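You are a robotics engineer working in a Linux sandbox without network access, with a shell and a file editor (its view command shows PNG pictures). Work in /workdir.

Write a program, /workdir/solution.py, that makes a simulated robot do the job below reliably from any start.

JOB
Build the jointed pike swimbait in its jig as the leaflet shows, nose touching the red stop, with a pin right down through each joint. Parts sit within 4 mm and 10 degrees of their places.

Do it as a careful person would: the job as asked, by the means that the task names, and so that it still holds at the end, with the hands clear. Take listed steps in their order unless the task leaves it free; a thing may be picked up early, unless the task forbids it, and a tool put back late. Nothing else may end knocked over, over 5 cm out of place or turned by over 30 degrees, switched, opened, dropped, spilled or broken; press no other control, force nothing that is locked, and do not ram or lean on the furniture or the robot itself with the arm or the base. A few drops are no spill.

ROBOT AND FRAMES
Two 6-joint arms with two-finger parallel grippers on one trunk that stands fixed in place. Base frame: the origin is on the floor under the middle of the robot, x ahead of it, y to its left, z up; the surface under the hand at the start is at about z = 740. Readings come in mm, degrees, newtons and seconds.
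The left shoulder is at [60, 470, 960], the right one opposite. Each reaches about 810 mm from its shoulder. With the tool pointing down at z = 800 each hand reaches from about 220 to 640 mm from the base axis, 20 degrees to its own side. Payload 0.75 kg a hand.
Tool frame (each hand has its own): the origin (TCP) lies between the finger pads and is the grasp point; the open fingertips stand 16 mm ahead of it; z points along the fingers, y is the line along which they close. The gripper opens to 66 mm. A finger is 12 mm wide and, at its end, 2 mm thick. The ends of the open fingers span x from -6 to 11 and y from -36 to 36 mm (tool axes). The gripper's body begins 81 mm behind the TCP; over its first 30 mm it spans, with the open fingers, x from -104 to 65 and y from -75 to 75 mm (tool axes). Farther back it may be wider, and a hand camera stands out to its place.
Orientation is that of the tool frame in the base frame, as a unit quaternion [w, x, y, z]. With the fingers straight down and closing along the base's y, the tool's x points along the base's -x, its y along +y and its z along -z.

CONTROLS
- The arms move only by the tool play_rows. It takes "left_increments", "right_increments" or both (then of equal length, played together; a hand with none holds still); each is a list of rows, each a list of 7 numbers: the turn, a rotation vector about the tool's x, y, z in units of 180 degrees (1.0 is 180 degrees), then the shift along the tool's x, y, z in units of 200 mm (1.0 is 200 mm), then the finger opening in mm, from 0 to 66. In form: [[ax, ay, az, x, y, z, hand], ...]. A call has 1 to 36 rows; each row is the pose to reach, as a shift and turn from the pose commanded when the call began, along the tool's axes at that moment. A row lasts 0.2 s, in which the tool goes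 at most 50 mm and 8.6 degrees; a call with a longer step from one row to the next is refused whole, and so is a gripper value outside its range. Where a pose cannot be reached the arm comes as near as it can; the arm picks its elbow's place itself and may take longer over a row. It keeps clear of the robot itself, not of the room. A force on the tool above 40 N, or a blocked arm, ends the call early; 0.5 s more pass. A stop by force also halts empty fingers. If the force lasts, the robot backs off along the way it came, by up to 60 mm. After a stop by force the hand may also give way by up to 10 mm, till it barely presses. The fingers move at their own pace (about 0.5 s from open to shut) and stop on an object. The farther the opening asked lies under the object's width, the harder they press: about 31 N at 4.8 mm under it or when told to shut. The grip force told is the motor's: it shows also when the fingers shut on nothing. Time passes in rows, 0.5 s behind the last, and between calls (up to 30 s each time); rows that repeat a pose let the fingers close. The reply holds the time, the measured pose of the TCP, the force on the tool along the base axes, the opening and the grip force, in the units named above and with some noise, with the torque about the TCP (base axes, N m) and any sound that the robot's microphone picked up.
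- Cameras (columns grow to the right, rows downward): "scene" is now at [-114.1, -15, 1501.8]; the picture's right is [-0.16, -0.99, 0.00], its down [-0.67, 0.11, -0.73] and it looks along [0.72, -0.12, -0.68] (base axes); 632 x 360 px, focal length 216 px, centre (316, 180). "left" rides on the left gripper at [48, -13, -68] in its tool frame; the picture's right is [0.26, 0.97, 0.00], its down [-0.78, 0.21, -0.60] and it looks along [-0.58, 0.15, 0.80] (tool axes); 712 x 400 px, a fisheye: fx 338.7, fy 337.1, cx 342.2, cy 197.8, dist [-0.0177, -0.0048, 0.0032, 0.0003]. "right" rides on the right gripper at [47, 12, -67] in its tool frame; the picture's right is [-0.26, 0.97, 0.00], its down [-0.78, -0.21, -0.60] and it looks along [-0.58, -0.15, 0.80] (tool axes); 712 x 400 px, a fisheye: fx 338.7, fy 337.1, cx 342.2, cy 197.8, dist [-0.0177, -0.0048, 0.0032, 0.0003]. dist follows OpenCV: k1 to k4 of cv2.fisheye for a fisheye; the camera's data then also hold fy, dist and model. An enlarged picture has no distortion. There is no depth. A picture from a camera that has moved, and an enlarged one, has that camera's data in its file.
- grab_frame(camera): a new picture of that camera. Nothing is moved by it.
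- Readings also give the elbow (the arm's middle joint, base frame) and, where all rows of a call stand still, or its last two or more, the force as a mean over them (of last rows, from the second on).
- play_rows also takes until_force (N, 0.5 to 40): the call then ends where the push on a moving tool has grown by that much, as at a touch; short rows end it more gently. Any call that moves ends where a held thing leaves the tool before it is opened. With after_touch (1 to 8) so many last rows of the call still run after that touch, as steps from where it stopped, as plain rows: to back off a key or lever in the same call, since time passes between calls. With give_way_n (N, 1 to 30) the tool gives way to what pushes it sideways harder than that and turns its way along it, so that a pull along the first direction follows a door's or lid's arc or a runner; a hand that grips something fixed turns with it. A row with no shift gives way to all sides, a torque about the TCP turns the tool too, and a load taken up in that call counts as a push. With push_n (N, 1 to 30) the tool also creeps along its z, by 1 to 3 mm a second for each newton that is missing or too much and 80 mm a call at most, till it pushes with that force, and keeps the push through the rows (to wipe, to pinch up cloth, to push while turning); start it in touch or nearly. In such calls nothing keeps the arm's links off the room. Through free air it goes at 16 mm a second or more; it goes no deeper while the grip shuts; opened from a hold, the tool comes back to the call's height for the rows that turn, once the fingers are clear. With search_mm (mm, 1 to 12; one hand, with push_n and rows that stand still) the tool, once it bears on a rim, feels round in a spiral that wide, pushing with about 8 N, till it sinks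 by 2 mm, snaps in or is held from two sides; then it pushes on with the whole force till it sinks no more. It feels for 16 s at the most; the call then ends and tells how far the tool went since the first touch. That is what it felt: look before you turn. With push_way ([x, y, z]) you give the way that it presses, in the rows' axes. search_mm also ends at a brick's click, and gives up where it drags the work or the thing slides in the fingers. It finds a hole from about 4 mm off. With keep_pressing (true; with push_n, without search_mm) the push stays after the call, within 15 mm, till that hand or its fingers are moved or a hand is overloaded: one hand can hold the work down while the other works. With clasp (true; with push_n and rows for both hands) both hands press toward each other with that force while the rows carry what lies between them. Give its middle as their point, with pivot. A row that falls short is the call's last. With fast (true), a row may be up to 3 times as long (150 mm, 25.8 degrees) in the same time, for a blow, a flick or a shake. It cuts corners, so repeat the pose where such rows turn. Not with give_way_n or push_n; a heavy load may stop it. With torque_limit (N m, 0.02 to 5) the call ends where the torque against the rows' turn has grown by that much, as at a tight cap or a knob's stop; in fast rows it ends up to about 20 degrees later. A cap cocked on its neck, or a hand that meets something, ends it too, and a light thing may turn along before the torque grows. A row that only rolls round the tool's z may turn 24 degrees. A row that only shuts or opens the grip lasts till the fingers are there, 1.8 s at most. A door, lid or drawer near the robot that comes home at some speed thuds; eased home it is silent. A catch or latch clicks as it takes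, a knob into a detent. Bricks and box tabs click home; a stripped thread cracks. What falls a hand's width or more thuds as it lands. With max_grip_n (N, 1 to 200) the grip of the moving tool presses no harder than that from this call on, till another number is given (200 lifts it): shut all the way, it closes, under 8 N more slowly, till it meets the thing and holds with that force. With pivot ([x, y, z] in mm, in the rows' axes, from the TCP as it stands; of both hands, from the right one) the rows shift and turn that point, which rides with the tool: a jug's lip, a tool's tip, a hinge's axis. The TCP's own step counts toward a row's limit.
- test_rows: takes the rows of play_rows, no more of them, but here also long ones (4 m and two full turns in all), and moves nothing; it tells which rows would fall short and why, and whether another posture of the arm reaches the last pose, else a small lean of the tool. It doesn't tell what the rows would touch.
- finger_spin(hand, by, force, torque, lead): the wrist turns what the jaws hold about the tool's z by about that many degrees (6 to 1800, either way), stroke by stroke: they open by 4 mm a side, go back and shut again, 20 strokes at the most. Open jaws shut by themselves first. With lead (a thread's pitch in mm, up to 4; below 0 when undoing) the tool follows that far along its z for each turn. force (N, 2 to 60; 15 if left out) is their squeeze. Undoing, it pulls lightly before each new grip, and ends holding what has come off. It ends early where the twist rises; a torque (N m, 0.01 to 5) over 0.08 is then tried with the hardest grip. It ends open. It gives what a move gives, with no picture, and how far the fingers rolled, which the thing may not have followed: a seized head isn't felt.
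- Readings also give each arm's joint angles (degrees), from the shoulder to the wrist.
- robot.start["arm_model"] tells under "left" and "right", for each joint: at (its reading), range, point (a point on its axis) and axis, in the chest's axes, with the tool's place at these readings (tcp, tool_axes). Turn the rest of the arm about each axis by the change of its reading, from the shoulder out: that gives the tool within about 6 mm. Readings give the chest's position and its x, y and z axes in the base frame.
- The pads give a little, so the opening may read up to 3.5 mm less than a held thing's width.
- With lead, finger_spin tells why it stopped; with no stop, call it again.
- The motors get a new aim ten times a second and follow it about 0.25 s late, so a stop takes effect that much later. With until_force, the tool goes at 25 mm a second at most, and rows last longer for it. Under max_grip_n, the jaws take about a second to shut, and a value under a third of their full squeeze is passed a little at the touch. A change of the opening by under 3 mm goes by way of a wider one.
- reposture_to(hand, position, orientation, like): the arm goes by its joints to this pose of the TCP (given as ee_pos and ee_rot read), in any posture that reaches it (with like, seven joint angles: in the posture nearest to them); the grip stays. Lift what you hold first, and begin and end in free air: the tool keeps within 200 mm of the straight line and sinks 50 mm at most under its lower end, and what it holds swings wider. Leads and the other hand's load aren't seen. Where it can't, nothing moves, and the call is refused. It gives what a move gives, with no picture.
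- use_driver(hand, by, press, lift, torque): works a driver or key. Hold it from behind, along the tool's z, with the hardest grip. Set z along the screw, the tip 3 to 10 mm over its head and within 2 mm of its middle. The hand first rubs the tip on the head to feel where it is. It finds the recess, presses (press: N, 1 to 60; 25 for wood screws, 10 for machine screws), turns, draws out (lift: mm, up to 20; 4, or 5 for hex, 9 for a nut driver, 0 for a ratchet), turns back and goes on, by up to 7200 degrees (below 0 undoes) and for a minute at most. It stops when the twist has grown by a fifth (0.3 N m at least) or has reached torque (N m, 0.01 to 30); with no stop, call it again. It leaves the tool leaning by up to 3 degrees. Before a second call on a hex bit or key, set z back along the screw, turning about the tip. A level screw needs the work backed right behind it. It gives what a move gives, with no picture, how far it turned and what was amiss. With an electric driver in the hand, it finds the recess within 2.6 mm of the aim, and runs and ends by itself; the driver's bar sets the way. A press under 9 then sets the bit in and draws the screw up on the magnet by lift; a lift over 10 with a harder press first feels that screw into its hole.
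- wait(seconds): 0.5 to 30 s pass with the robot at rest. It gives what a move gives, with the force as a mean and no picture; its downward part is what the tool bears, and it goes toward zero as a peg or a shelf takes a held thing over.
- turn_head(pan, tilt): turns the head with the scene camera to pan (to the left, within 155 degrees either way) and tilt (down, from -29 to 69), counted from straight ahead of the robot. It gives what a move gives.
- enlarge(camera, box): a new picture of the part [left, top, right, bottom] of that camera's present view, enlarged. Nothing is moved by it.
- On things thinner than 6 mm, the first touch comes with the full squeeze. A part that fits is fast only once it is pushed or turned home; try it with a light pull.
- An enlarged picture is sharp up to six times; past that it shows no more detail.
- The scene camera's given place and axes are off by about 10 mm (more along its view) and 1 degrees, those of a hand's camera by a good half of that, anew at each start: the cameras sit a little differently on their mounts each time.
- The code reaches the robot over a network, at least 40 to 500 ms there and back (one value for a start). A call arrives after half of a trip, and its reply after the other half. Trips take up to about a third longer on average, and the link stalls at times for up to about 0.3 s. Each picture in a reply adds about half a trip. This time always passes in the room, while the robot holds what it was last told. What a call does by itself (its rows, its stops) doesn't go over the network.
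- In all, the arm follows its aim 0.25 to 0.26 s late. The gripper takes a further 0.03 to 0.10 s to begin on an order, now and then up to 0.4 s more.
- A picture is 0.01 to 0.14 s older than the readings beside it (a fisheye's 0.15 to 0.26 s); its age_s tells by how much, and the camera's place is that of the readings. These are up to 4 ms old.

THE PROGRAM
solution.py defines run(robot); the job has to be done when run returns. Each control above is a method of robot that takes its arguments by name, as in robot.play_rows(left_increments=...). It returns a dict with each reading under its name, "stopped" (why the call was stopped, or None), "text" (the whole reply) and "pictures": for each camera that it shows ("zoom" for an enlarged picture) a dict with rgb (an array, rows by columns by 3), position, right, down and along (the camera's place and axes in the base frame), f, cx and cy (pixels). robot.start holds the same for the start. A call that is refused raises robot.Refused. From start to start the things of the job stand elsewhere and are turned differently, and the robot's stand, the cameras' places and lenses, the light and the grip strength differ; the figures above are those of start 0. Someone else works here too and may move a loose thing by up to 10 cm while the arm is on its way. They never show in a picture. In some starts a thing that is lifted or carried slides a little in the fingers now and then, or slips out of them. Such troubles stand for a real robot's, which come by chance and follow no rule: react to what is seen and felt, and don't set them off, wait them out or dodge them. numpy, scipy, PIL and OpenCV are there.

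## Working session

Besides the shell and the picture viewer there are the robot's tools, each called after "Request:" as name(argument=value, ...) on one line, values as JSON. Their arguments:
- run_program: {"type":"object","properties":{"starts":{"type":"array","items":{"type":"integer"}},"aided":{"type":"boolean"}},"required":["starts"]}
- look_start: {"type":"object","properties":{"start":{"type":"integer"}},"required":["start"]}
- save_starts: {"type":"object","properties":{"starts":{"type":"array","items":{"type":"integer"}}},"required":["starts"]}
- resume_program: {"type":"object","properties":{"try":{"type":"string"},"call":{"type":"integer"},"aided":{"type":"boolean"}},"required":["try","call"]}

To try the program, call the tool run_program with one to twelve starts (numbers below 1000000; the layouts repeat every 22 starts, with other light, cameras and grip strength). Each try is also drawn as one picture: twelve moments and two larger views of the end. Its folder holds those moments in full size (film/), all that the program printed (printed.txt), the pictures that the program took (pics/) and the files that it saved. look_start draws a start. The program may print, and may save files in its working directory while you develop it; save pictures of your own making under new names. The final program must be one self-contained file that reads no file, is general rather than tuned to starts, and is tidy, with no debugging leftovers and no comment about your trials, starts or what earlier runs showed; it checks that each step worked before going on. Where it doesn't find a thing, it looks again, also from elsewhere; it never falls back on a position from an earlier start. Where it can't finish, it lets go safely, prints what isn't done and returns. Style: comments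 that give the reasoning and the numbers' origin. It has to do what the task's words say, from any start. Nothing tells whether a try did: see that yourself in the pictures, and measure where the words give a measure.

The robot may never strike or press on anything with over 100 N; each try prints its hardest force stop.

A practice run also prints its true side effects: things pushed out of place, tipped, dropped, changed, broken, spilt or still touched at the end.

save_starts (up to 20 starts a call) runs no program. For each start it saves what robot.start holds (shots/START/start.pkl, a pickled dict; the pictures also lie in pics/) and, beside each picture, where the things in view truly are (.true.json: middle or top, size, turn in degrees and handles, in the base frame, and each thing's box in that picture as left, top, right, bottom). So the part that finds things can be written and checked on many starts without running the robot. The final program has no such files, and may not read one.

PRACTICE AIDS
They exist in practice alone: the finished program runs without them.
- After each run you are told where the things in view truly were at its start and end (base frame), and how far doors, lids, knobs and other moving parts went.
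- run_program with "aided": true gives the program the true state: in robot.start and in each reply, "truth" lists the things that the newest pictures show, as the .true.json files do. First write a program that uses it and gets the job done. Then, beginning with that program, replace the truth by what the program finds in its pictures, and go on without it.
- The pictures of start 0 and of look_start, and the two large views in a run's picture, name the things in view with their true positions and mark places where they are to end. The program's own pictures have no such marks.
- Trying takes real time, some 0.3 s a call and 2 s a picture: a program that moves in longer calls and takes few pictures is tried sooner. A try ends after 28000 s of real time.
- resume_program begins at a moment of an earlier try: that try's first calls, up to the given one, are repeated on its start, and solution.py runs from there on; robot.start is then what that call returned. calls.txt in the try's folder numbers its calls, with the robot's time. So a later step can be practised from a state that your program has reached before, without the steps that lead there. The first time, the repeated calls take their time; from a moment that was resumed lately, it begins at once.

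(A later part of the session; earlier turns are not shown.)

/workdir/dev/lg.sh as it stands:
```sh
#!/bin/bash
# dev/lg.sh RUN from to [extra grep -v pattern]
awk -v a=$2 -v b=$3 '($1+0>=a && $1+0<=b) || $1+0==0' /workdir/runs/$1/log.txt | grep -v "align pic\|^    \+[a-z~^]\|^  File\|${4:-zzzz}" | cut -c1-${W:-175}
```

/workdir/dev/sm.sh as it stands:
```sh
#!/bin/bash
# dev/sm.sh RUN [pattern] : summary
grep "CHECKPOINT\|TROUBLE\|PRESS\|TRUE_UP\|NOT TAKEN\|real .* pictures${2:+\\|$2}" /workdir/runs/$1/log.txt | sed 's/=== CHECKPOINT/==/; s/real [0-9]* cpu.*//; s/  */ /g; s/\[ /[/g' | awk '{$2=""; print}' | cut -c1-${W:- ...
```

```bash
cd /workdir && cat src/c_parts.py; cat src/b_shape.py; cat src/a_geometry.py
```

```text
# ---------------------------------------------------------------------------------------------
# The kit, measured in close pictures. Each part's x runs from nose to tail and its z upward.
# ---------------------------------------------------------------------------------------------

EYE_X = 5.3  # the hole in a tongue, from the tongue's tip
HOLE_X = {'head': 67.0, 'chest': 55.5, 'belly': 50.5}  # the pin's hole over a fork
SEAT_Z = 40.5  # the floor of the recess round that hole, on which the pin's head comes to rest
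PIN_HEAD, PIN_LENGTH = 6.0, 42.0
DORSAL_SLOT_X, BEAD_SLOT_X = 28.3, 47.1


def oval(half_width, top, bottom, floor=0.0):
    """A segment's cross-section: a superellipse of power 2.7 with a flat underside."""
    u, v = circle(0, 0, 1, 48).T
    u, v = np.sign(u) * abs(u) ** (2 / 2.7), np.sign(v) * abs(v) ** (2 / 2.7)
    return np.c_[half_width * u, np.maximum((top + bottom + (top - bottom) * v) / 2, floor)]


def segment_shape(name, sections):
    shape, end = Shape(), sections[-1][0]
    shape.loft([ring(oval(*section), 0, x) for x, *section in sections])
    if name != 'head':
        shape.box(0, 15, -5.2, 5.2, 13, 26.9)
        shape.cut(circle(EYE_X, 0, 2.65), 2, 12, 28)
    if name == 'tail':
        shape.cut(rectangle(DORSAL_SLOT_X - 7.7, DORSAL_SLOT_X + 7.7, -2.36, 2.36), 2, 26, 50)
        shape.cut(rectangle(BEAD_SLOT_X - 3.8, BEAD_SLOT_X + 3.8, -3.85, 3.85), 2, 11.3, 50)
        shape.cut(rectangle(BEAD_SLOT_X, end + 1, -1.78, 1.78), 2, 11.3, 50)
    else:
        shape.cut(rectangle(HOLE_X[name] - 5.8, end + 1, 12, 28), 1, -20, 20)
        shape.cut(circle(HOLE_X[name], 0, 4.15), 2, SEAT_Z, 50)
        shape.cut(circle(HOLE_X[name], 0, 2.05), 2, 3, SEAT_Z)
    return shape.done()


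def rod(stations):
    return [ring(circle(0, 0, radius), 2, z) for z, radius in stations]


def pin_shape():
    """Its origin is on top of the head."""
    shape = Shape(0.7)
    shape.loft(rod([(-PIN_HEAD, 3.4), (0.5 - PIN_HEAD, 3.6), (-0.5, 3.6), (0, 3.4)]))
    shape.loft(rod([(6 - PIN_LENGTH, 1.75), (-PIN_HEAD, 1.75)]), rims=())
    shape.loft(rod([(-PIN_LENGTH, 0.4), (3.2 - PIN_LENGTH, 1.9), (6 - PIN_LENGTH, 1.75)]), rims=(0,))  # the barbed point
    return shape.done()


def tail_fin_shape():
    """Its origin is in the middle of the bead."""
    shape = Shape()
    shape.loft(rod([(-10.3, 1.75), (-9.85, 2.8), (-8.8, 3.25), (8.8, 3.25), (9.85, 2.8), (10.3, 1.75)]), rims=(1, 4))
    shape.box(2, 10, -1.2, 1.2, -9, 9)
    shape.prism([[10, -8.4], [25.3, -10.5], [41.3, 0], [25.3, 10.5], [10, 8.4]], 1, -1.84, 1.84)
    lobe = np.array([[25.3, 0], [41.3, 0], [56.3, 17.6], [56.3, 19.8], [53.9, 22.1], [25.3, 10.5]])
    for side in (-1, 1):
        shape.prism(lobe * [1, side], 1, -1.84, 1.84)
    return shape.done()


def dorsal_fin_shape():
    """Its origin is where the tab meets the blade."""
    shape = Shape()
    shape.box(-7.3, 7.3, -1.6, 1.6, -15, 0)
    shape.prism([[-10.6, 0], [3.1, 16.6], [9.8, 20.4], [12.1, 19.4], [14.3, 11.4], [12.8, 0]], 1, -1.75, 1.75)
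    return shape.done()


SHAPES = {
    'head': segment_shape('head', [(0, 4.15, 17.0, 9.95), (7.9, 8.05, 21.7, 4.6), (19.9, 10.35, 26.45, 0.4),
                                   (33.8, 12.4, 32.4, -2.5), (53.6, 13.65, 39.95, -2.2), (73.5, 14.05, 43.2, -2.1)]),
    'chest': segment_shape('chest', [(14.9, 14.0, 43.05, -2.2), (38, 13.9, 44.8, -2.6), (62, 14.0, 45.15, -2.2)]),
    'belly': segment_shape('belly', [(14.9, 14.0, 44.85, -2.4), (35, 13.5, 44.3, -2.4), (57, 12.6, 42.7, -2.4)]),
    'tail': segment_shape('tail', [(15, 12.5, 42.6, -2.3), (36, 10.8, 37.6, -2.3), (56, 8.0, 32.5, 4.5, 7.3)]),
    'pin': pin_shape(),
    'tail fin': tail_fin_shape(),
    'dorsal fin': dorsal_fin_shape(),
}
SEGMENTS = ('head', 'chest', 'belly', 'tail')

# The bench is the board with all that is fixed to it. Its origin is on the floor of the jig's
# channel at the face of the red stop, its x runs along the channel and its y away from the robot.
TABLE_Z, BOARD_Z, CHANNEL_Z = 740.0, 751.4, 768.7
BOARD = (-213.0, 467.0, -75.4, 165.2)
HOLDERS = {'pin 1': (317.3, 75.2, 23.5), 'pin 2': (352.3, 75.2, 23.5), 'pin 3': (387.3, 75.2, 23.5),
           'tail fin': (77, 114.5, 4.5), 'dorsal fin': (197.5, 115, 7)}


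def bench_shape():
    shape, foot = Shape(2.5), BOARD_Z - CHANNEL_Z
    shape.box(-13.8, 272, -35, 35, foot, 0)
    shape.box(-11.4, 0, -23.9, 23.9, 0, 21.6)
    for side in (-1, 1):
        rail = np.array([[14.9, 0], [24.3, 0], [24.3, 9], [16.8, 9], [14.9, 5.5]])
        shape.prism(rail * [side, 1], 0, 0, 237)
    shape.box(299.2, 405.4, 63.1, 87.4, foot, -1.1)  # the pins' rack
    shape.box(64.2, 85.1, 103.5, 127.5, foot, 4.6)  # the tail fin's holder
    shape.box(180.9, 213.1, 103.5, 127.5, foot, 0.7)  # the dorsal fin's holder
    shape.spacing = 8
    shape.box(*BOARD, foot - 1.5, foot)  # of the board, only the blue mat's edge shows well
    return shape.done()


def plain_box(*bounds):
    shape = Shape(1000)
    shape.box(*bounds)
    return shape.done()


def finger_shape(side):
    """A finger in the tool's frame with the gripper shut; only the edges of its last 40 mm are used."""
    def section(z, x0, x1, inner, outer):
        return ring(rectangle(x0, x1, side * inner, side * outer), 2, z)

    shape, tip, root = Shape(), section(16, -2.4, 7.7, 0, 1), section(-25, -17.2, 15.5, 4.1, 20)
    shape.add_solid([tip, root])
    shape.add_solid([root, section(-32, -19.7, 22.5, 4.1, 23), section(-41, -22, 26.5, 4.1, 25),
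                     section(-53, -23, 21.5, 5.1, 26)])
    shape.add_edge(tip)
    for a, b in zip(tip, root):
        shape.add_edge([a, b])
    shape.done()
    for x in (-7.2, 5.9):  # the rim of the opening in its inner face
        shape.add_edge([[1.2, side * 1.85, -2.4], [x, side * 4.1, -25]])
    return shape


BENCH = bench_shape()
FINGERS = {side: finger_shape(side) for side in (-1, 1)}

# ---------------------------------------------------------------------------------------------
# Shapes: convex solids less convex cuts. A shape tells which of its edges a camera sees.
# ---------------------------------------------------------------------------------------------


def planes_of(points):
    """The faces of the points' hull as rows [normal, offset]; inside, every row gives < 0."""
    planes = ConvexHull(np.reshape(points, (-1, 3))).equations
    return planes[np.unique(planes.round(4) + 0.0, axis=0, return_index=True)[1]]


def span(planes, starts, ends):
    """The shares of the way from start to end at which each line enters and leaves a solid."""
    first = starts @ planes[:, :3].T + planes[:, 3]
    fall = first - (ends @ planes[:, :3].T + planes[:, 3])
    share = first / np.where(np.abs(fall) < 1e-9, 1e-9, fall)
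    inward = fall > -1e-9
    return np.where(inward, share, 0).max(1), np.where(inward, 1, share).min(1)


def circle(u, v, radius, corners=24):
    angles = np.linspace(0, 2 * np.pi, corners, endpoint=False)
    return np.c_[u + radius * np.cos(angles), v + radius * np.sin(angles)]


def rectangle(u0, u1, v0, v1):
    return np.array([[u0, v0], [u1, v0], [u1, v1], [u0, v1]], float)


def ring(outline, axis, level):
    """A flat outline, given in the two other coordinates, set at a level of an axis (0 to 2)."""
    return np.insert(np.asarray(outline, float), axis, level, axis=1)


class Shape:
    SKIN = 0.25  # mm by which solids shrink in the test of sight, so that an edge can't hide itself
    WAYS = unit([way for way in itertools.product((-1, 0, 1), repeat=3) if any(way)])

    def __init__(self, spacing=1.0):
        self.spacing = spacing
        self.solids, self.cuts, self.skins, self.corners = [], [], [], []
        self.edges = np.zeros((0, 6))

    def dots(self, line, closed):
        """Evenly spaced points on a polyline, each with the line's direction there."""
        line = np.vstack([line, line[:1]]) if closed else np.asarray(line, float)
        run = np.r_[0, np.cumsum(norm(np.diff(line, axis=0)))]
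        count = max(1, int(round(run[-1] / self.spacing)))
        at = (np.arange(count) + 0.5) * run[-1] / count
        piece = np.searchsorted(run, at) - 1
        along = unit(line[piece + 1] - line[piece])
        return np.c_[line[piece] + along * (at - run[piece])[:, None], along]

    def add_edge(self, line, closed=False):
        self.edges = np.vstack([self.edges, self.dots(line, closed)])

    def add_solid(self, points):
        self.solids.append(planes_of(points))
        self.corners.append(np.reshape(points, (-1, 3)))

    def block(self, near, far):
        """A convex solid with sharp edges between two rings."""
        self.add_solid([near, far])
        self.add_edge(near, True)
        self.add_edge(far, True)
        for a, b in zip(near, far):
            self.add_edge([a, b])

    def prism(self, outline, axis, low, high):
        self.block(ring(outline, axis, low), ring(outline, axis, high))

    def box(self, x0, x1, y0, y1, z0, z1):
        self.prism(rectangle(x0, x1, y0, y1), 2, z0, z1)

    def loft(self, rings, rims=(0, -1)):
        """A convex solid with a smooth skin over some rings; those in rims are sharp edges."""
        rings = np.asarray(rings, float)
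        self.add_solid(rings)
        for index in rims:
            self.add_edge(rings[index], True)
        for a, b in zip(rings[:-1], rings[1:]):
            count = max(1, int(round(norm(b - a).mean() / self.spacing)))
            points = a + (b - a) * ((np.arange(count) + 0.5) / count)[:, None, None]
            normals = unit(np.cross(np.roll(points, -1, 1) - np.roll(points, 1, 1), b - a))
            self.skins.append(np.concatenate([points, normals], 2))

    def cut(self, outline, axis, low, high):
        """Takes a prism out of the solids given so far."""
        near, far = ring(outline, axis, low), ring(outline, axis, high)
        self.cuts.append(planes_of([near, far]))
        self.add_edge(near, True)
        self.add_edge(far, True)
        self.add_rims(self.dots(near, True), far[0] - near[0])
        if len(outline) < 12:  # else it stands for a round hole
            for a, b, following in zip(near, far, np.roll(near, -1, 0)):
                self.add_edge([a, b])
                self.add_rims(self.dots([a, b], False), following - a)

    def add_rims(self, dots, sweep):
        """Adds the edges where a wall, swept from a line of dots, comes out through a solid's skin."""
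        starts = [dots[:, :3] + step * dots[:, 3:] for step in (-0.05, 0.05)]
        for solid in self.solids:
            (enter0, leave0), (enter1, leave1) = (span(solid, s, s + sweep) for s in starts)
            for share0, share1 in ((enter0, enter1), (leave0, leave1)):
                a, b = starts[0] + share0[:, None] * sweep, starts[1] + share1[:, None] * sweep
                hit = (enter0 < leave0) & (enter1 < leave1) & (share0 > 0) & (share0 < 1) & (norm(b - a) < 0.15)
                self.edges = np.vstack([self.edges, np.c_[(a + b) / 2, unit(b - a)][hit]])

    @staticmethod
    def depth_in(pieces, points):
        """How deep each point lies in any of the convex pieces; outside it is negative."""
        depth = np.full(points.shape[:-1], -np.inf)
        for planes in pieces:
            depth = np.maximum(depth, -(points @ planes[:, :3].T + planes[:, 3]).max(-1))
        return depth

    def holds(self, points):
        return (self.depth_in(self.solids, points) > -1e-3) & (self.depth_in(self.cuts, points) < 0)

    def done(self):
        """Drops the seams: round a true edge, the part fills neither all, half nor none of a circle."""
        along = self.edges[:, 3:]
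        first = unit(np.cross(along, [0.31, 0.57, 0.76]))
        round_it = circle(0, 0, 0.35, 20)
        probes = (self.edges[:, None, :3] + round_it[:, :1] * first[:, None]
                  + round_it[:, 1:] * np.cross(along, first)[:, None])
        filled = self.holds(probes).sum(1)
        self.edges = self.edges[(filled > 1) & (filled < 19) & (abs(filled - 10) > 1)]
        self.reaches = np.array([(corners @ self.WAYS.T).max(0) for corners in self.corners])
        self.corners = np.vstack(self.corners)
        self.surface = np.vstack([self.edges[::3, :3], *(skin[::3, ::3, :3].reshape(-1, 3) for skin in self.skins)])
        self.low, self.high = self.corners.min(0), self.corners.max(0)
        self.centre = (self.low + self.high) / 2
        self.radius = norm(self.corners - self.centre).max()
        return self

    def distance(self, points):
        """A lower bound on each point's distance: each solid counts as cut flat in 26 directions."""
        along = np.float32(points @ self.WAYS.T)
        return np.min([(along - np.float32(reach)).max(-1) for reach in self.reaches], 0)

    def hides(self, points, eye):
        """Whether the shape lies between each point and the eye."""
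        hidden = np.zeros(len(points), bool)
        sight = eye - points
        nearest = np.clip(np.sum((self.centre - points) * sight, 1) / np.sum(sight ** 2, 1), 0, 1)
        close = norm(points + nearest[:, None] * sight - self.centre) < self.radius
        points, margin = points[close], np.array([0, 0, 0, self.SKIN])
        gaps = [span(cut - margin, points, eye[None]) for cut in self.cuts]
        for solid in self.solids:
            enter, leave = span(solid + margin, points, eye[None])
            for share in [enter] + [end for _, end in gaps]:
                blocked = (share >= enter) & (share < leave)
                for begin, end in gaps:
                    blocked &= (share < begin) | (share >= end)
                hidden[close] |= blocked
        return hidden

    def outline(self, eye):
        """Points on edges and on the skins' horizons, each with the way across it as seen from the eye."""
        points, sight = [self.edges[:, :3]], unit(self.edges[:, :3] - eye)
        across = [np.cross(sight, self.edges[:, 3:])]
        for skin in self.skins:
            facing = np.sum((skin[..., :3] - eye) * skin[..., 3:], -1)
            following = np.roll(facing, -1, 1)
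            flips = facing * following < 0
            share = (facing[flips] / (facing[flips] - following[flips]))[:, None]
            horizon = skin[flips] * (1 - share) + np.roll(skin, -1, 1)[flips] * share
            horizon = horizon[self.depth_in(self.cuts, horizon[:, :3]) < 0]
            points.append(horizon[:, :3])
            across.append(horizon[:, 3:])
        points, across = np.vstack(points), np.vstack(across)
        # An edge that points at the eye has no direction in the picture.
        clear = norm(across) > 0.25
        points, across = points[clear], unit(across[clear])
        seen = ~self.hides(points, eye)
        return points[seen], across[seen]

import collections
import contextlib
import itertools

import cv2
import numpy as np
from scipy.linalg import block_diag
from scipy.spatial import ConvexHull
from scipy.spatial.distance import cdist
from scipy.spatial.transform import Rotation

# ---------------------------------------------------------------------------------------------
# Poses are 4 x 4 matrices, or stacks of them. Lengths are mm; angles are degrees, except in
# rotation vectors. A twist is a shift and a rotation vector, both along the room's axes.
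# ---------------------------------------------------------------------------------------------

X, Y, Z = np.eye(3)


def norm(vectors):
    return np.linalg.norm(vectors, axis=-1)


def unit(vectors):
    vectors = np.asarray(vectors, float)
    return vectors / (norm(vectors)[..., None] + 1e-12)


def pose(place=(0, 0, 0), axes=np.eye(3)):
    result = np.zeros(np.broadcast_shapes(np.shape(place)[:-1], np.shape(axes)[:-2]) + (4, 4))
    result[..., :3, :3], result[..., :3, 3], result[..., 3, 3] = axes, place, 1
    return result


def place_of(frame):
    return frame[..., :3, 3]


def axes_of(frame):
    return frame[..., :3, :3]


def turn(axis, degrees):
    """The rotation about a unit axis, as a 3 x 3 matrix."""
    x, y, z = axis
    cross = np.array([[0, -z, y], [z, 0, -x], [-y, x, 0]])
    angle = np.radians(degrees)[..., None, None]
    return np.eye(3) + np.sin(angle) * cross + (1 - np.cos(angle)) * (cross @ cross)


def spin(vectors):
    return Rotation.from_rotvec(np.reshape(vectors, (-1, 3))).as_matrix().reshape(np.shape(vectors) + (3,))


def rotation_vector(frame):
    return Rotation.from_matrix(axes_of(frame)).as_rotvec()


def angle_between(a, b):
    cosine = (np.sum(axes_of(a) * axes_of(b), (-1, -2)) - 1) / 2
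    return np.degrees(np.arccos(np.clip(cosine, -1, 1)))


def angle_of(u, v):
    return np.degrees(np.arccos(np.clip(np.sum(unit(u) * unit(v), -1), -1, 1)))


def inverse(frame):
    return np.linalg.inv(frame)


def carry(frame, points):
    """The points, given in a frame, in the room. A stack of frames takes a list of points."""
    points = np.asarray(points, float)
    place = place_of(frame) if points.ndim == 1 else place_of(frame)[..., None, :]
    return points @ np.swapaxes(axes_of(frame), -1, -2) + place


def shifted(frame, offset):
    return pose(place_of(frame) + offset, axes_of(frame))


def turned_about(frame, rotation, centre):
    arm = (place_of(frame) - centre)[..., None]
    return pose(centre + (rotation @ arm)[..., 0], rotation @ axes_of(frame))


def twisted(frame, twist, centre):
    return shifted(turned_about(frame, spin(twist[..., 3:]), centre), twist[..., :3])


def twist_between(old, new, point=(0, 0, 0)):
    """The twist that takes one pose to another, about a point given in their own frame."""
    return np.r_[carry(new, point) - carry(old, point), rotation_vector(new @ inverse(old))]


def between(a, b, shares):
    """Poses on the straight way from a to b."""
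    return twisted(a, np.asarray(shares)[..., None] * twist_between(a, b), place_of(a))


def grid(*values):
    """All combinations of the values, one flat array for each."""
    return [column.ravel() for column in np.meshgrid(*values, indexing='ij')]
```

```bash
cd /workdir && for s in 66 68 69 72 73 79 80; do echo "--- $s"; W=60 dev/sm.sh 031_start$s; grep TRUTH runs/031_start$s/log.txt | tail -1 | cut -c1-330; done
```

```text
--- 66
20  == head|48  == chest|79  == pin 1|123  == belly|163  == pin 2|213  == tail|259  == pin 3|300  == tail fin|371  == dorsal fin|407  == finish|415  TRUE_UP tail fin {'centred': True}|429  == finish|437  TRUE_UP tail {'centred': True}|455  == finish|468  == end|468  real 949 s, 105 pictures|
 468  783.6 TRUTH head [38. -2. 21.] y0 t0; chest seg [94. -2. 22.] y0 t0; belly seg [141.  -2.  22.] y1 t0; tail segm [186.   0.  21.] y2 t1; tail fin [234.   0.  24.] y-2 t6; dorsal fi [188.   0.  46.] y2 t1; hinge pin [68. -2. 25.] y81 t0; hinge pin [249.  23.  86.] y-151 t67; hinge pin [119.  -2.  25.] y78 t0; hinge pin [163
--- 68
22  == head|49  == chest|67  TROUBLE the left arm was stopped (stopped in row 7 (left|67  TROUBLE the chest has slipped out of the left hand|70  == chest|108  == pin 1|112  NOT TAKEN|157  == belly|188  == pin 2|226  == tail|278  == pin 3|324  == tail fin|405  == dorsal fin|446  == finish|454  TRUE_UP belly {'centred': True}|472  == finish|480  TRUE_UP tail fin {'centred': True}|496  == finish|508  == finish|516  TRUE_UP tail fin {'centred': True}|532  == finish|540  TRUE_UP tail fin {'centred': True}|555  == finish|566  == end|566  real 1191 s, 152 pictures|
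 566  939.1 TRUTH head [37. -2. 21.] y0 t0; chest seg [93. -1. 22.] y1 t0; belly seg [141.   0.  22.] y4 t0; tail segm [186.   2.  21.] y-2 t1; tail fin [233.  -2.  24.] y-6 t6; dorsal fi [188.   2.  46.] y-2 t1; hinge pin [67. -2. 25.] y80 t0; hinge pin [118.  -1.  25.] y81 t0; hinge pin [163.   2.  25.] y8 t0;
--- 69
19  == head|43  == chest|74  == pin 1|116  == belly|143  == pin 2|183  == tail|217  == pin 3|269  == tail fin|357  == dorsal fin|397  == finish|405  TRUE_UP tail fin {'centred': True}|419  == finish|431  == end|431  real 917 s, 101 pictures|
 431  768.6 TRUTH head [38. -1. 21.] y0 t0; chest seg [94. -1. 22.] y0 t0; belly seg [141.   0.  22.] y0 t0; tail segm [186.   1.  21.] y1 t1; tail fin [233.   0.  24.] y-3 t6; dorsal fi [188.   1.  46.] y1 t1; hinge pin [69. -1. 25.] y77 t0; hinge pin [118.   0.  25.] y80 t0; hinge pin [163.   0.  25.] y56 t0;
--- 72
20  == head|70  == chest|110  == pin 1|114  NOT TAKEN|161  == belly|191  == pin 2|191  TRUE_UP belly {}|204  TRUE_UP belly {}|259  == tail|290  == pin 3|339  == tail fin|406  == dorsal fin|458  == finish|466  TRUE_UP tail fin {'centred': True}|480  == finish|491  == end|491  real 985 s, 111 pictures|
 491  802.1 TRUTH head [38. -3. 21.] y0 t0; chest seg [94. -3. 22.] y0 t0; belly seg [141.  -2.  22.] y-2 t0; tail segm [186.  -1.  21.] y2 t1; tail fin [233.  -1.  24.] y-1 t6; dorsal fi [188.  -1.  46.] y2 t1; hinge pin [68. -3. 25.] y66 t0; hinge pin [118.  -2.  25.] y79 t0; hinge pin [163.  -3.  25.] y72 t0;
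--- 73
22  == head|50  == chest|83  == pin 1|129  == belly|188  == pin 2|228  TRUE_UP belly {}|248  == tail|276  == pin 3|319  == tail fin|412  == dorsal fin|498  == finish|506  TRUE_UP tail fin {'centred': True}|520  == finish|532  == end|532  real 1072 s, 128 pictures|
 532  851.5 TRUTH head [38. -2. 21.] y1 t0; chest seg [94. -2. 22.] y1 t0; belly seg [141.  -2.  22.] y0 t0; tail segm [186.   0.  21.] y1 t1; tail fin [233.   0.  24.] y-1 t6; dorsal fi [188.   0.  46.] y0 t1; hinge pin [69. -2. 25.] y80 t0; hinge pin [119.  -2.  25.] y79 t0; hinge pin [164.  -1.  25.] y79 t0;
--- 79
22  == head|49  == chest|83  == pin 1|129  == belly|149  TROUBLE the right arm does not reach|150  == belly|188  == pin 2|232  == tail|234  NOT TAKEN|266  == pin 3|306  == tail fin|363  == dorsal fin|414  == finish|425  == end|425  real 723 s, 96 pictures|
 425  603.3 TRUTH head [38. -2. 21.] y0 t0; chest seg [93. -1. 22.] y0 t0; belly seg [141.   0.  22.] y0 t0; tail segm [186.   1.  21.] y-1 t1; tail fin [233.  -1.  24.] y-3 t6; dorsal fi [189.   1.  46.] y-2 t1; hinge pin [68. -2. 25.] y79 t0; hinge pin [118.  -1.  25.] y79 t0; hinge pin [163.   1.  25.] y77 t0;
--- 80
21  == head|48  == chest|87  == pin 1|132  == belly|163  == pin 2|203  TRUE_UP belly {}|223  == tail|255  == pin 3|298  == tail fin|415  == dorsal fin|452  == finish|461  TRUE_UP belly {'centred': True}|479  == finish|487  TRUE_UP tail fin {'centred': True}|500  == finish|511  == end|511  real 1080 s, 122 pictures|
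 511  873.6 TRUTH head [38.  0. 21.] y0 t0; chest seg [94.  0. 22.] y0 t0; belly seg [141.   1.  22.] y0 t0; tail segm [186.   1.  21.] y0 t2; tail fin [233.   0.  26.] y-2 t6; dorsal fi [188.   1.  46.] y0 t2; hinge pin [68.  0. 25.] y-34 t0; hinge pin [118.   0.  25.] y79 t1; hinge pin [163.   1.  25.] y-11 t0;
```

```bash
cd /workdir && for s in 66 72 73; do echo "--- $s"; grep "HOME\|TRUTH\|review" runs/031_start$s/log.txt | awk '$1<125' | cut -c1-170 | head -16; done; W=200 dev/lg.sh 031_start72 20 70
```

```text
--- 66
  20   44.3 TRUTH chest seg [-46. -19.   4.] y85 t0;
  48   84.8 review [15] 0.54 [38.5 -1.  21.7] nose 1.7
  48   84.8 HOME head misfit 0.0 [ 1.7 -0.7  0.3] r[-0.1  0.2 -0.5]
  48   84.8 TRUTH head [39. -1. 21.] y0 t0; chest seg [-46. -19.   4.] y85 t0;
  62  108.0 review [19] 0.69 [38.8 -1.3 21.7] nose 2.1
  79  128.4 review [20] 0.63 [38.  -2.  21.7] [94.2 -2.2 22.3] nose 1.2
  79  128.4 HOME chest misfit 0.7 [ 1.1 -1.9  0.3] r[-2.2  0.3 -1.5] [63.3 -1.9 -0.4] r[ 0.9 -0.1  0.1]
  79  128.4 TRUTH head [38. -2. 21.] y-1 t0; chest seg [94. -2. 22.] y0 t0;
 123  204.8 review [29] 0.82 [40.5 -1.7 21.9] [96.9 -2.1 22.7] nose 3.7
 123  204.8 TRUTH head [41. -1. 21.] y-1 t0; chest seg [97. -2. 22.] y0 t0; hinge pin [71. -2. 25.] y80 t0;
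--- 72
  20   45.9 TRUTH
  70  126.9 review [18] 0.63 [40.1 -2.7 21.3] nose 3.3
  70  126.9 HOME head misfit 0.0 [ 3.2 -3.7  0. ] r[0.2 0.5 1.8]
  70  126.9 TRUTH head [39. -3. 21.] y1 t0;
  92  157.3 review [22] 0.72 [39.7 -2.5 21.3] nose 2.9
 110  178.7 review [23] 0.66 [38.4 -3.  21.3] [94.3 -1.9 22.4] nose 1.6
 110  178.7 HOME chest misfit 0.8 [ 1.5 -3.9 -0. ] r[-0.6  0.5  1. ] [63.3 -1.  -0.3] r[ 1.9 -0.2 -0.3]
 110  178.7 TRUTH head [38. -3. 21.] y0 t0; chest seg [94. -3. 22.] y0 t0;
--- 73
  22   49.8 TRUTH
  50   89.4 review [15] 0.60 [38.9 -0.6 21.5] nose 2.1
  50   89.4 HOME head misfit 0.0 [2.  0.  0.2] r[-0.8  0.5 -1.4]
  50   89.4 TRUTH head [40. -1. 21.] y-1 t0;
  68  114.8 review [19] 0.73 [39.4 -0.6 21.5] nose 2.6
  83  132.6 review [20] 0.69 [37.7 -1.1 21.5] [94.1 -2.2 22.5] nose 0.9
  83  132.6 HOME chest misfit 0.5 [ 0.8 -0.2  0.2] r[-0.8  0.5 -1.8] [63.2 -2.  -0.2] r[ 0.6 -0.1  0.1]
  83  132.6 TRUTH head [38. -1. 21.] y-1 t0; chest seg [94. -2. 22.] y0 t0;
  20   45.9 === CHECKPOINT head real 56 cpu 11
  20   45.9 TRUTH
  20   45.9 take head left at [55.   0.  20.1] tilt 42 camera up
  21   53.4 travel l [-123.1 -110.6   48.2] r[ -43.4 -133.5  -21.3] miss [ 3.3 -1.4  1.4] q [-53.  24. 120.  57.  56.  38.] F[ 2.6 -3.2 -2.4] w65.9 g0
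  22   53.4 track head pics [11] 0.72 [ -73.6 -119.7  -16.5] r[ -33.9 -110.9  101.8] moved [ 0.9 -0.9 -2.   0.1 -0.8  1.4]
  23   55.6    glide l miss [-0.6  0.1 -1. ] F[-1.6  2.   2.2] w56.0 g0 
  23   55.6 settle l None 1 miss [-0.6  0.1 -1. ] F[-1.6  2.   2.2] w56.0 g0
  24   55.6 track head pics [12] 0.68 [ -76.  -118.5  -19.8] r[ -32.  -110.1  102.6] moved [ 0.7  2.4 -2.3  1.4  0.4  0.7]
  25   57.4    glide l miss [ 0.6  0.  -0.1] F[-2.8  1.8  1.8] w56.0 g0 
  25   57.4 settle l None 1 miss [ 0.6  0.  -0.1] F[-2.8  1.8  1.8] w56.0 g0
  27   59.7 sink l True 2 miss [-0.1  0.3 -0.7] F[-2.4  2.8  2. ] w56.0 g0
  28   61.1 fingers l F[-1.6  2.8  1.6] w38.9 g24
  29   63.2    glide l miss [-2.5 -1.3  2. ] F[ 1.7 -3.4 -3.9] w38.9 g23  held [ -77.5 -118.    42.7] r[ -31.8 -110.6  103.1]
  30   71.0 travel l [-166.5  -22.1   62.8] r[-34.2 126.3  16. ] miss [ 3.8 -2.8 -4.2] q [ -2.  23. 127. -85.  41. 138.] F[1.1 0.1 2.2] w39.1 g24
  31   71.0 grip head pics [13] 0.76 moved (tool axes) [-0.6  0.2  0.6 -1.5  2.7 -0.1]
  32   74.0    glide l miss [ 2.  -0.3  1.3] F[-2.5 -0.1  2.4] w39.1 g24  held [-169.    -1.4   69.4] r[ 46.   80.9 -46.4]
  34   76.2 settle l None 3 miss [-0.1 -1.  -1.3] F[-0.1  0.   0.2] w39.1 g24
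  37   79.6 sink l False 3 miss [-0.3  0.5  3.1] F[-4.   1.1  5.8] w39.1 g24
  38   80.9 fingers l F[-1.6 -0.2  3.3] w39.8 g6
  40   83.2 fingers l F[ 2.3 -0.5 -2.9] w56.7 g0
  41   84.9    glide l miss [-0.5 -0.8  2.9] F[ 3.1  0.1 -2.1] w56.7 g0 
  41   84.9 take head left at [47.  0. 22.] tilt 50 camera up
  42   90.8 travel l [-154.7  -29.    69.4] r[ -66.4 -115.7  -31. ] miss [ 1.5 -0.6 -2.9] q [-42.  23. 122.  82.  46.  48.] F[ 0.4 -0.3  1.4] w65.7 g0
  43   90.8 track head pics [14] 0.68 [-170.1   -3.6   55.4] r[ 47.9  81.2 -47.2] moved [-2.1 -0.2 -1.1  0.3 -0.7 -1.3]
  44   93.0    glide l miss [ 0.5 -0.3  1.4] F[ 0.9 -1.   1.8] w42.8 g0 
  44   93.0 settle l None 1 miss [ 0.5 -0.3  1.4] F[ 0.9 -1.   1.8] w42.8 g0
  45   93.0 track head pics [15] 0.75 [-170.1   -2.8   55.1] r[ 46.5  81.3 -46.8] moved [ 0.6 -0.3 -0.1  0.1  0.6  1.2]
  46   94.9    glide l miss [0.4 1.3 0.1] F[-2.2  1.7  2.6] w42.8 g0 
  46   94.9 settle l None 1 miss [0.4 1.3 0.1] F[-2.2  1.7  2.6] w42.8 g0
  49   98.3 sink l True 3 miss [-0.5  0.6 -0.4] F[-0.9  0.8  1.8] w42.8 g0
  50   99.7 fingers l F[-1.1  1.4  1.7] w25.4 g24
  51  101.8    glide l miss [ 0.4 -1.5  1.4] F[ 2.9 -2.4 -3.9] w25.4 g24  held [-170.8   -4.5  116.3] r[ 46.6  80.6 -46.3]
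  52  106.2 travel l [49.2  0.  83.1] r[ -0.  140.6  -0. ] miss [ 1.9 -0.5 -1. ] q [-30.  37.  86. -43.  48.  93.] F[-1.3  0.9  0.3] w25.4 g24
  53  106.2 grip head pics [16] 0.66 moved (tool axes) [-0.7  0.5  0.4 -1.9 -1.2  1. ]
  54  109.1    glide l miss [ 0.6 -1.7  0.3] F[-3.7  3.1  0.7] w25.4 g24  held [ 7.7 -1.5 14.3] r[ 0.  -0.1 -0.3]
  54  109.1 settle l None 1 miss [ 0.6 -1.7  0.3] F[-3.7  3.1  0.7] w25.4 g24
  55  109.1 grip head pics [17] 0.67 moved (tool axes) [-1.   0.1  1.  -2.  -1.2  1.4]
  56  111.4    glide l miss [ 0.4 -0.9 -1.1] F[-5.5  1.9  1.6] w25.4 g24  held [ 7.3 -1.3 11.1] r[-0.1  0.2  0.4]
  56  111.4 settle l None 1 miss [ 0.4 -1.  -1.1] F[-5.5  1.9  1.6] w25.4 g24
  60  116.1 sink l False 4 miss [1.5 3.4 3.5] F[-0.3  0.1  6.4] w25.4 g24
  61  117.3 fingers l F[-2.2  1.2  5.4] w26.3 g5
  62  118.8    glide l miss [1.3 0.4 0.4] F[ 5.3 -4.4 -0.4] w26.3 g5  held [3.4 0.5 0.7] r[ 0.2  0.  -0. ]
  68  125.2 fingers l F[ 4.1 -2.5 -1.3] w42.0 g0
  69  126.9    glide l miss [-0.9 -2.8  0.6] F[ 0.4 -0.1 -2.4] w42.0 g0 
  70  126.9 track head pics [18] 0.60 [ 2.8 -3.7  0. ] r[-0.   0.4  1.6] moved [-2.7 -3.6 -0.2  0.4  0.   1.6]
  70  126.9 review [18] 0.63 [40.1 -2.7 21.3] nose 3.3
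  70  126.9 HOME head misfit 0.0 [ 3.2 -3.7  0. ] r[0.2 0.5 1.8]
  70  126.9 === CHECKPOINT chest real 168 cpu 20
  70  126.9 TRUTH head [39. -3. 21.] y1 t0;
  70  126.9 take chest left at [33.  0. 22.] tilt 19 camera down
```

```bash
cd /workdir && W=260 dev/lg.sh 031_start68 446 566 "glide\|travel\|fingers\|settle" | sed 's/hinge pin.*//'
```

```text
 446  728.1 review [100] 0.81 [36.3 -2.1 21.9] [93.7 -1.2 23. ] [143.1  -2.1  23.2] [189.4  -2.8  21.8] nose -0.5
 446  728.1 PROUD dorsal fin 1.6 [100] 0.79 [190.1  -2.8  43.6] r[ 1.4  0.2 -6. ]
 446  728.1 === CHECKPOINT finish
 454  737.0 review [102, 103, 105, 106] 0.79 [37.3 -2.2 22. ] [93.8 -1.1 23.1] [143.   -1.9  23.1] [189.4  -2.7  21.6] nose 0.5
 454  737.0 TRUTH head [37. -2. 21.] y0 t0; chest seg [93. -1. 22.] y0 t0; belly seg [142.  -2.  22.] y0 t0; tail segm [188.  -3.  21.] y-3 t1; tail fin [235.  -6.  24.] y-4 t6; dorsal fi [191.  -3.  46.] y-5 t1; 
 454  737.0 PROUD pin 1 0.5 [102, 103, 105, 106] 0.64 [67.4 -1.7 47.2] r[-0.2 -0.3  0.9]
 454  737.0 PROUD pin 2 -0.5 [102, 103, 105, 106] 0.70 [118.7  -1.3  46.4] r[0.4 1.  0. ]
 454  737.0 PROUD pin 3 -0.3 [102, 103, 105, 106] 0.71 [165.7  -1.4  46.8] r[-1.1  1.7 -0.1]
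 454  737.0 PROUD tail fin 0.0 [102, 103, 105, 106] 0.69 [209.1  -3.5  22.5] r[ 2.2  2.3 -4.1]
 454  737.0 PROUD dorsal fin 1.0 [102, 103, 105, 106] 0.75 [190.   -2.6  42.8] r[ 1.4  0.2 -3.4]
 454  737.0 TRUE_UP belly {'centred': True}
 454  737.0 take belly left at [30.  0. 22.] tilt 30 camera up
 457  754.9 track belly pics [107] 0.70 [114.4  -1.3   0.9] r[ 0.2  0.3 -0.4] moved [ 0.3  0.   0.1  0.1  0.1 -0.3]
 459  757.3 track belly pics [108] 0.73 [114.2  -1.3   1.2] r[-0.2  0.5 -0.7] moved [-0.1  0.1  0.2  0.2  0.3 -0.3]
 464  764.3 sink l True 4 miss [-0.6  0.4 -1.8] F[ 0.7 -2.4  1.1] w43.5 g0
 472  773.8 track belly pics [109] 0.57 [112.   -0.6   0.1] r[-0.2 -0.  -0.8] moved [-0.9 -0.4  0.1 -0.   0.2 -0.8]
 472  773.8 review [109] 0.61 [37.1 -1.6 22. ] [92.9 -0.3 23.1] [140.5  -0.9  22.5] [186.6  -2.7  21.6] nose 0.2
 472  773.8 HOME belly misfit 0.1 [ 0.1 -1.8  0.8] r[0.2 0.5 0.4] [61.7  0.4  0.8] r[ 1.   0.5 -0.6] [112.   -0.7   0.1] r[-0.4 -0.1 -0.7] [158.6  -0.2   0.5] r[-0.6  0.3 -5.6]
 472  773.8 === CHECKPOINT finish
 480  783.4 review [111, 112, 114, 115] 0.79 [37. -2. 22.] [93. -1. 23.] [140.4  -1.2  22.8] [186.7  -2.2  21.4] nose 0.2
 480  783.4 TRUTH head [37. -2. 21.] y0 t0; chest seg [93. -1. 22.] y0 t0; belly seg [140.  -1.  22.] y0 t0; tail segm [186.  -3.  21.] y-5 t0; tail fin [233.  -7.  25.] y-6 t5; dorsal fi [188.  -3.  46.] y-7 t0; 
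 480  783.4 PROUD pin 1 0.1 [111, 112, 114, 115] 0.68 [67.1 -1.6 46.8] r[-0.2 -0.5  0.8]
 480  783.4 PROUD pin 2 -0.2 [111, 112, 114, 115] 0.69 [117.7  -1.2  46.5] r[0.8 0.3 0.4]
 480  783.4 PROUD pin 3 -0.2 [111, 112, 114, 115] 0.70 [163.1  -0.7  46.6] r[-1.3  1.7 -0.1]
 480  783.4 PROUD tail fin 0.4 [111, 112, 114, 115] 0.69 [206.4  -4.2  22.6] r[ 0.5  2.6 -4.5]
 480  783.4 PROUD dorsal fin 0.9 [111, 112, 114, 115] 0.75 [187.1  -2.3  42.5] r[-0.3  1.1 -5.8]
 480  783.4 TRUE_UP tail fin {'centred': True}
 480  783.4 take tail fin right at [24.  0.  2.] tilt 23 camera up
 483  798.9 track tail fin pics [116] 0.82 [206.9  -3.6  22.9] r[ 0.5  3.  -6.3] moved [-0.3 -0.3  0.1  0.4  0.  -1.9]
 485  800.9 track tail fin pics [117] 0.82 [206.8  -3.5  23.3] r[ 0.6  3.4 -6.5] moved [ 0.   0.1  0.2  0.4 -0.1 -0.1]
 488  805.5 sink r True 2 miss [ 0.5 -1.3 -1.3] F[-0.6 -0.7  2.2] w19.8 g0
 496  816.1 track tail pics [118] 0.44 [157.8   2.5   0.5] r[0.7 0.7 1. ] moved [ 5.   0.6  0.1  0.1 -2.1  6.2]
 496  816.1 review [118] 0.39 [37. -2. 22.] [93. -1. 23.] [138.8  -0.6  22.8] [185.7   3.   21.5] nose 0.2
 496  816.1 HOME tail fin misfit 0.0 [ 0.1 -2.1  0.6] r[0.9 0.4 0.7] [61.8 -1.2  0.7] r[-0.2  0.5  0.3] [110.3  -0.3   0.5] r[ 0.4  0.2 -0.2] [157.4   2.5   0.5] r[0.4 0.8 1.2]
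 496  816.1 === CHECKPOINT finish
 504  825.2 review [120, 121, 123, 124] 0.76 [37.  -1.8 21.8] [93.  -1.1 23. ] [141.    1.1  23. ] [186.1   4.2  21.5] nose 0.2
 504  825.2 TRUTH head [37. -2. 21.] y0 t0; chest seg [93. -1. 22.] y0 t0; belly seg [140.   1.  22.] y4 t0; tail segm [185.   4.  21.] y1 t1; tail fin [232.   2.  24.] y-4 t6; dorsal fi [187.   4.  46.] y-1 t1; 
 504  825.2 PROUD pin 1 -0.3 [120, 121, 123, 124] 0.68 [67.2 -1.6 46.3] r[ 0.  -0.3  0.5]
 504  825.2 PROUD pin 2 -0.3 [120, 121, 123, 124] 0.74 [117.7  -1.1  46.5] r[0.4 0.3 0.6]
 504  825.2 PROUD pin 3 -0.3 [120, 121, 123, 124] 0.77 [163.6   3.2  46.8] r[-1.8  1.4  3.6]
 504  825.2 PROUD tail fin None [120, 121, 123, 124] 0.42 [205.4   3.9  20.3] r[ 0.4 -1.1  1. ]
 504  825.2 PROUD dorsal fin 0.9 [120, 121, 123, 124] 0.79 [186.5   4.   42.6] r[-0.5  2.5  0.1]
 505  825.2 review [125] 0.86 [37.  -1.8 21.8] [93.  -1.1 23. ] [141.3   1.1  23. ] [186.2   4.2  21.5] nose 0.2
 505  825.2 PROUD tail fin None [125] 0.44 [205.4   4.6  24.5] r[ 1.9  0.7 -1.7]
 508  837.5 review [127] 0.83 [37.  -1.8 21.8] [93.  -1.1 23. ] [141.4   0.9  23. ] [186.3   3.8  21.7] nose 0.2
 508  837.5 PROUD tail fin 0.4 [127] 0.79 [206.1   1.9  22.9] r[0.6 2.9 0.8]
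 508  837.5 === CHECKPOINT finish
 516  845.8 review [129, 130, 132, 133] 0.80 [37.3 -2.  21.8] [93.3 -1.  23. ] [141.2   1.1  22.9] [186.3   3.8  21.7] nose 0.4
 516  845.8 TRUTH head [37. -2. 21.] y0 t0; chest seg [93. -1. 22.] y0 t0; belly seg [140.   1.  22.] y4 t0; tail segm [185.   4.  21.] y1 t1; tail fin [232.   2.  24.] y-4 t6; dorsal fi [187.   4.  46.] y-1 t1; 
 516  845.8 PROUD pin 1 0.3 [129, 130, 132, 133] 0.66 [67.3 -1.7 46.8] r[-0.5 -0.7  0.2]
 516  845.8 PROUD pin 2 -0.3 [129, 130, 132, 133] 0.71 [118.2  -1.2  46.5] r[0.6 0.9 0.1]
 516  845.8 PROUD pin 3 -0.1 [129, 130, 132, 133] 0.74 [163.8   3.1  46.8] r[-1.4  1.4  3.6]
 516  845.8 PROUD tail fin -0.2 [129, 130, 132, 133] 0.69 [205.8   4.   22.2] r[ 1.4  2.1 -1.9]
 516  845.8 PROUD dorsal fin 1.1 [129, 130, 132, 133] 0.75 [186.5   4.   43. ] r[ 0.1  1.2 -0.4]
 516  845.8 TRUE_UP tail fin {'centred': True}
 516  845.8 take tail fin right at [24.  0.  2.] tilt 22 camera up
 518  857.4 track tail fin pics [134] 0.88 [206.3   4.3  22.5] r[-3.7  2.7 -4.9] moved [-1.2 -0.4  0.1  0.8  5.1 -2.9]
 520  859.5 track tail fin pics [135] 0.84 [206.1   4.3  22.6] r[-7.9  3.1 -6.7] moved [-0.9  0.2  0.1  0.6  4.2 -1.7]
 523  864.0 sink r True 2 miss [ 1.2 -1.  -1.4] F[-3.  -0.9  1.6] w19.3 g0
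 532  874.7 track tail pics [136] 0.56 [159.1   2.4   0.8] r[-0.1  0.9 -2.9] moved [-2.8 -1.1 -0.   0.  -0.2 -2.2]
 532  874.7 review [136] 0.54 [37.3 -2.  21.8] [93.3 -1.  23. ] [141.2   1.1  22.9] [187.3   1.   21.6] nose 0.4
 532  874.7 HOME tail fin misfit 0.0 [ 0.3 -2.   0.5] r[-0.   0.4  0.1] [62.1 -1.1  0.7] r[-0.1  0.4  0.1] [112.7  -0.7   0.6] r[-0.1  0.2  3.6] [159.    2.4   0.8] r[ 0.2  0.9 -2.9]
 532  874.7 === CHECKPOINT finish
 540  883.8 review [138, 139, 141, 142] 0.76 [37.1 -1.8 21.8] [93.  -1.1 23. ] [141.8   0.4  23. ] [187.1   0.8  21.6] nose 0.3
 540  883.8 TRUTH head [37. -2. 21.] y0 t0; chest seg [93. -1. 22.] y0 t0; belly seg [141.   0.  22.] y3 t0; tail segm [186.   0.  21.] y-3 t1; tail fin [233.  -4.  24.] y-6 t6; dorsal fi [189.   0.  46.] y-2 t1; 
 540  883.8 PROUD pin 1 -0.4 [138, 139, 141, 142] 0.66 [67.3 -1.7 46.1] r[0.2 0.1 0.2]
 540  883.8 PROUD pin 2 -0.1 [138, 139, 141, 142] 0.72 [118.   -0.4  46.7] r[-0.6  1.1  1.1]
 540  883.8 PROUD pin 3 -0.1 [138, 139, 141, 142] 0.73 [164.3   1.6  46.9] r[-0.   1.3  3. ]
 540  883.8 PROUD tail fin -0.3 [138, 139, 141, 142] 0.71 [206.6  -0.   21.9] r[ 0.1  1.5 -6. ]
 540  883.8 PROUD dorsal fin 0.6 [138, 139, 141, 142] 0.80 [187.8   1.2  42.4] r[ 0.   2.6 -2.9]
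 540  883.8 TRUE_UP tail fin {'centred': True}
 540  883.8 take tail fin right at [24.  0.  2.] tilt 21 camera up
 542  895.2 track tail fin pics [143] 0.87 [207.3  -0.4  22.2] r[-3.8  2.2 -7.1] moved [-1.  -0.6  0.   1.   3.8 -1.1]
 544  897.4 track tail fin pics [144] 0.85 [207.3  -0.2  22.4] r[-7.7  2.8 -9. ] moved [-0.7  0.1  0.1  0.8  3.8 -1.8]
 549  903.9 sink r True 2 miss [ 0.4 -0.9 -0.2] F[ 1.  -0.1  2.2] w19.8 g0
 555  911.3 track tail pics [145] 0.60 [158.4   4.3   0.8] r[ 0.3  1.  -3.1] moved [ 1.8  0.4  0.   0.  -0.  -0. ]
 555  911.3 review [145] 0.58 [40.8 -1.8 21.8] [96.7 -1.1 23. ] [145.2   1.5  23. ] [186.6   2.5  21.7] nose 4.0
 555  911.3 HOME tail fin misfit 0.0 [ 3.9 -2.   0.4] r[-0.1  0.4  0.3] [65.6 -1.7  0.7] r[-0.2  0.4  1.1] [116.7  -0.3   0.6] r[-0.2  0.1  3.4] [158.2   4.    0.9] r[ 0.4  1.1 -2.8]
 555  911.3 === CHECKPOINT finish
 563  920.2 review [147, 148, 150, 151] 0.77 [37.5 -1.9 21.9] [93.8 -0.9 23.2] [141.8   0.3  23.1] [187.    2.3  21.7] nose 0.7
 563  920.2 TRUTH head [37. -2. 21.] y0 t0; chest seg [93. -1. 22.] y1 t0; belly seg [141.   0.  22.] y4 t0; tail segm [186.   2.  21.] y-2 t1; tail fin [233.  -2.  24.] y-6 t6; dorsal fi [188.   2.  46.] y-2 t1; 
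 563  920.2 PROUD pin 1 -0.2 [147, 148, 150, 151] 0.67 [67.7 -1.6 46.3] r[-0.1  0.1  0.3]
 563  920.2 PROUD pin 2 -0.2 [147, 148, 150, 151] 0.71 [118.6  -0.3  46.8] r[-0.2  0.8  1.4]
 563  920.2 PROUD pin 3 -0.0 [147, 148, 150, 151] 0.73 [164.4   2.6  47. ] r[-1.3  1.6  4.5]
 563  920.2 PROUD tail fin -0.3 [147, 148, 150, 151] 0.70 [206.9   1.8  22. ] r[ 1.2  1.2 -5.4]
 563  920.2 PROUD dorsal fin 0.7 [147, 148, 150, 151] 0.79 [187.9   2.4  42.6] r[ 0.6  2.4 -2.5]
 566  939.1 === CHECKPOINT end
 566  939.1 TRUTH head [37. -2. 21.] y0 t0; chest seg [93. -1. 22.] y1 t0; belly seg [141.   0.  22.] y4 t0; tail segm [186.   2.  21.] y-2 t1; tail fin [233.  -2.  24.] y-6 t6; dorsal fi [188.   2.  46.] y-2 t1; 
 566  939.1 real 1191 s, 152 pictures
```

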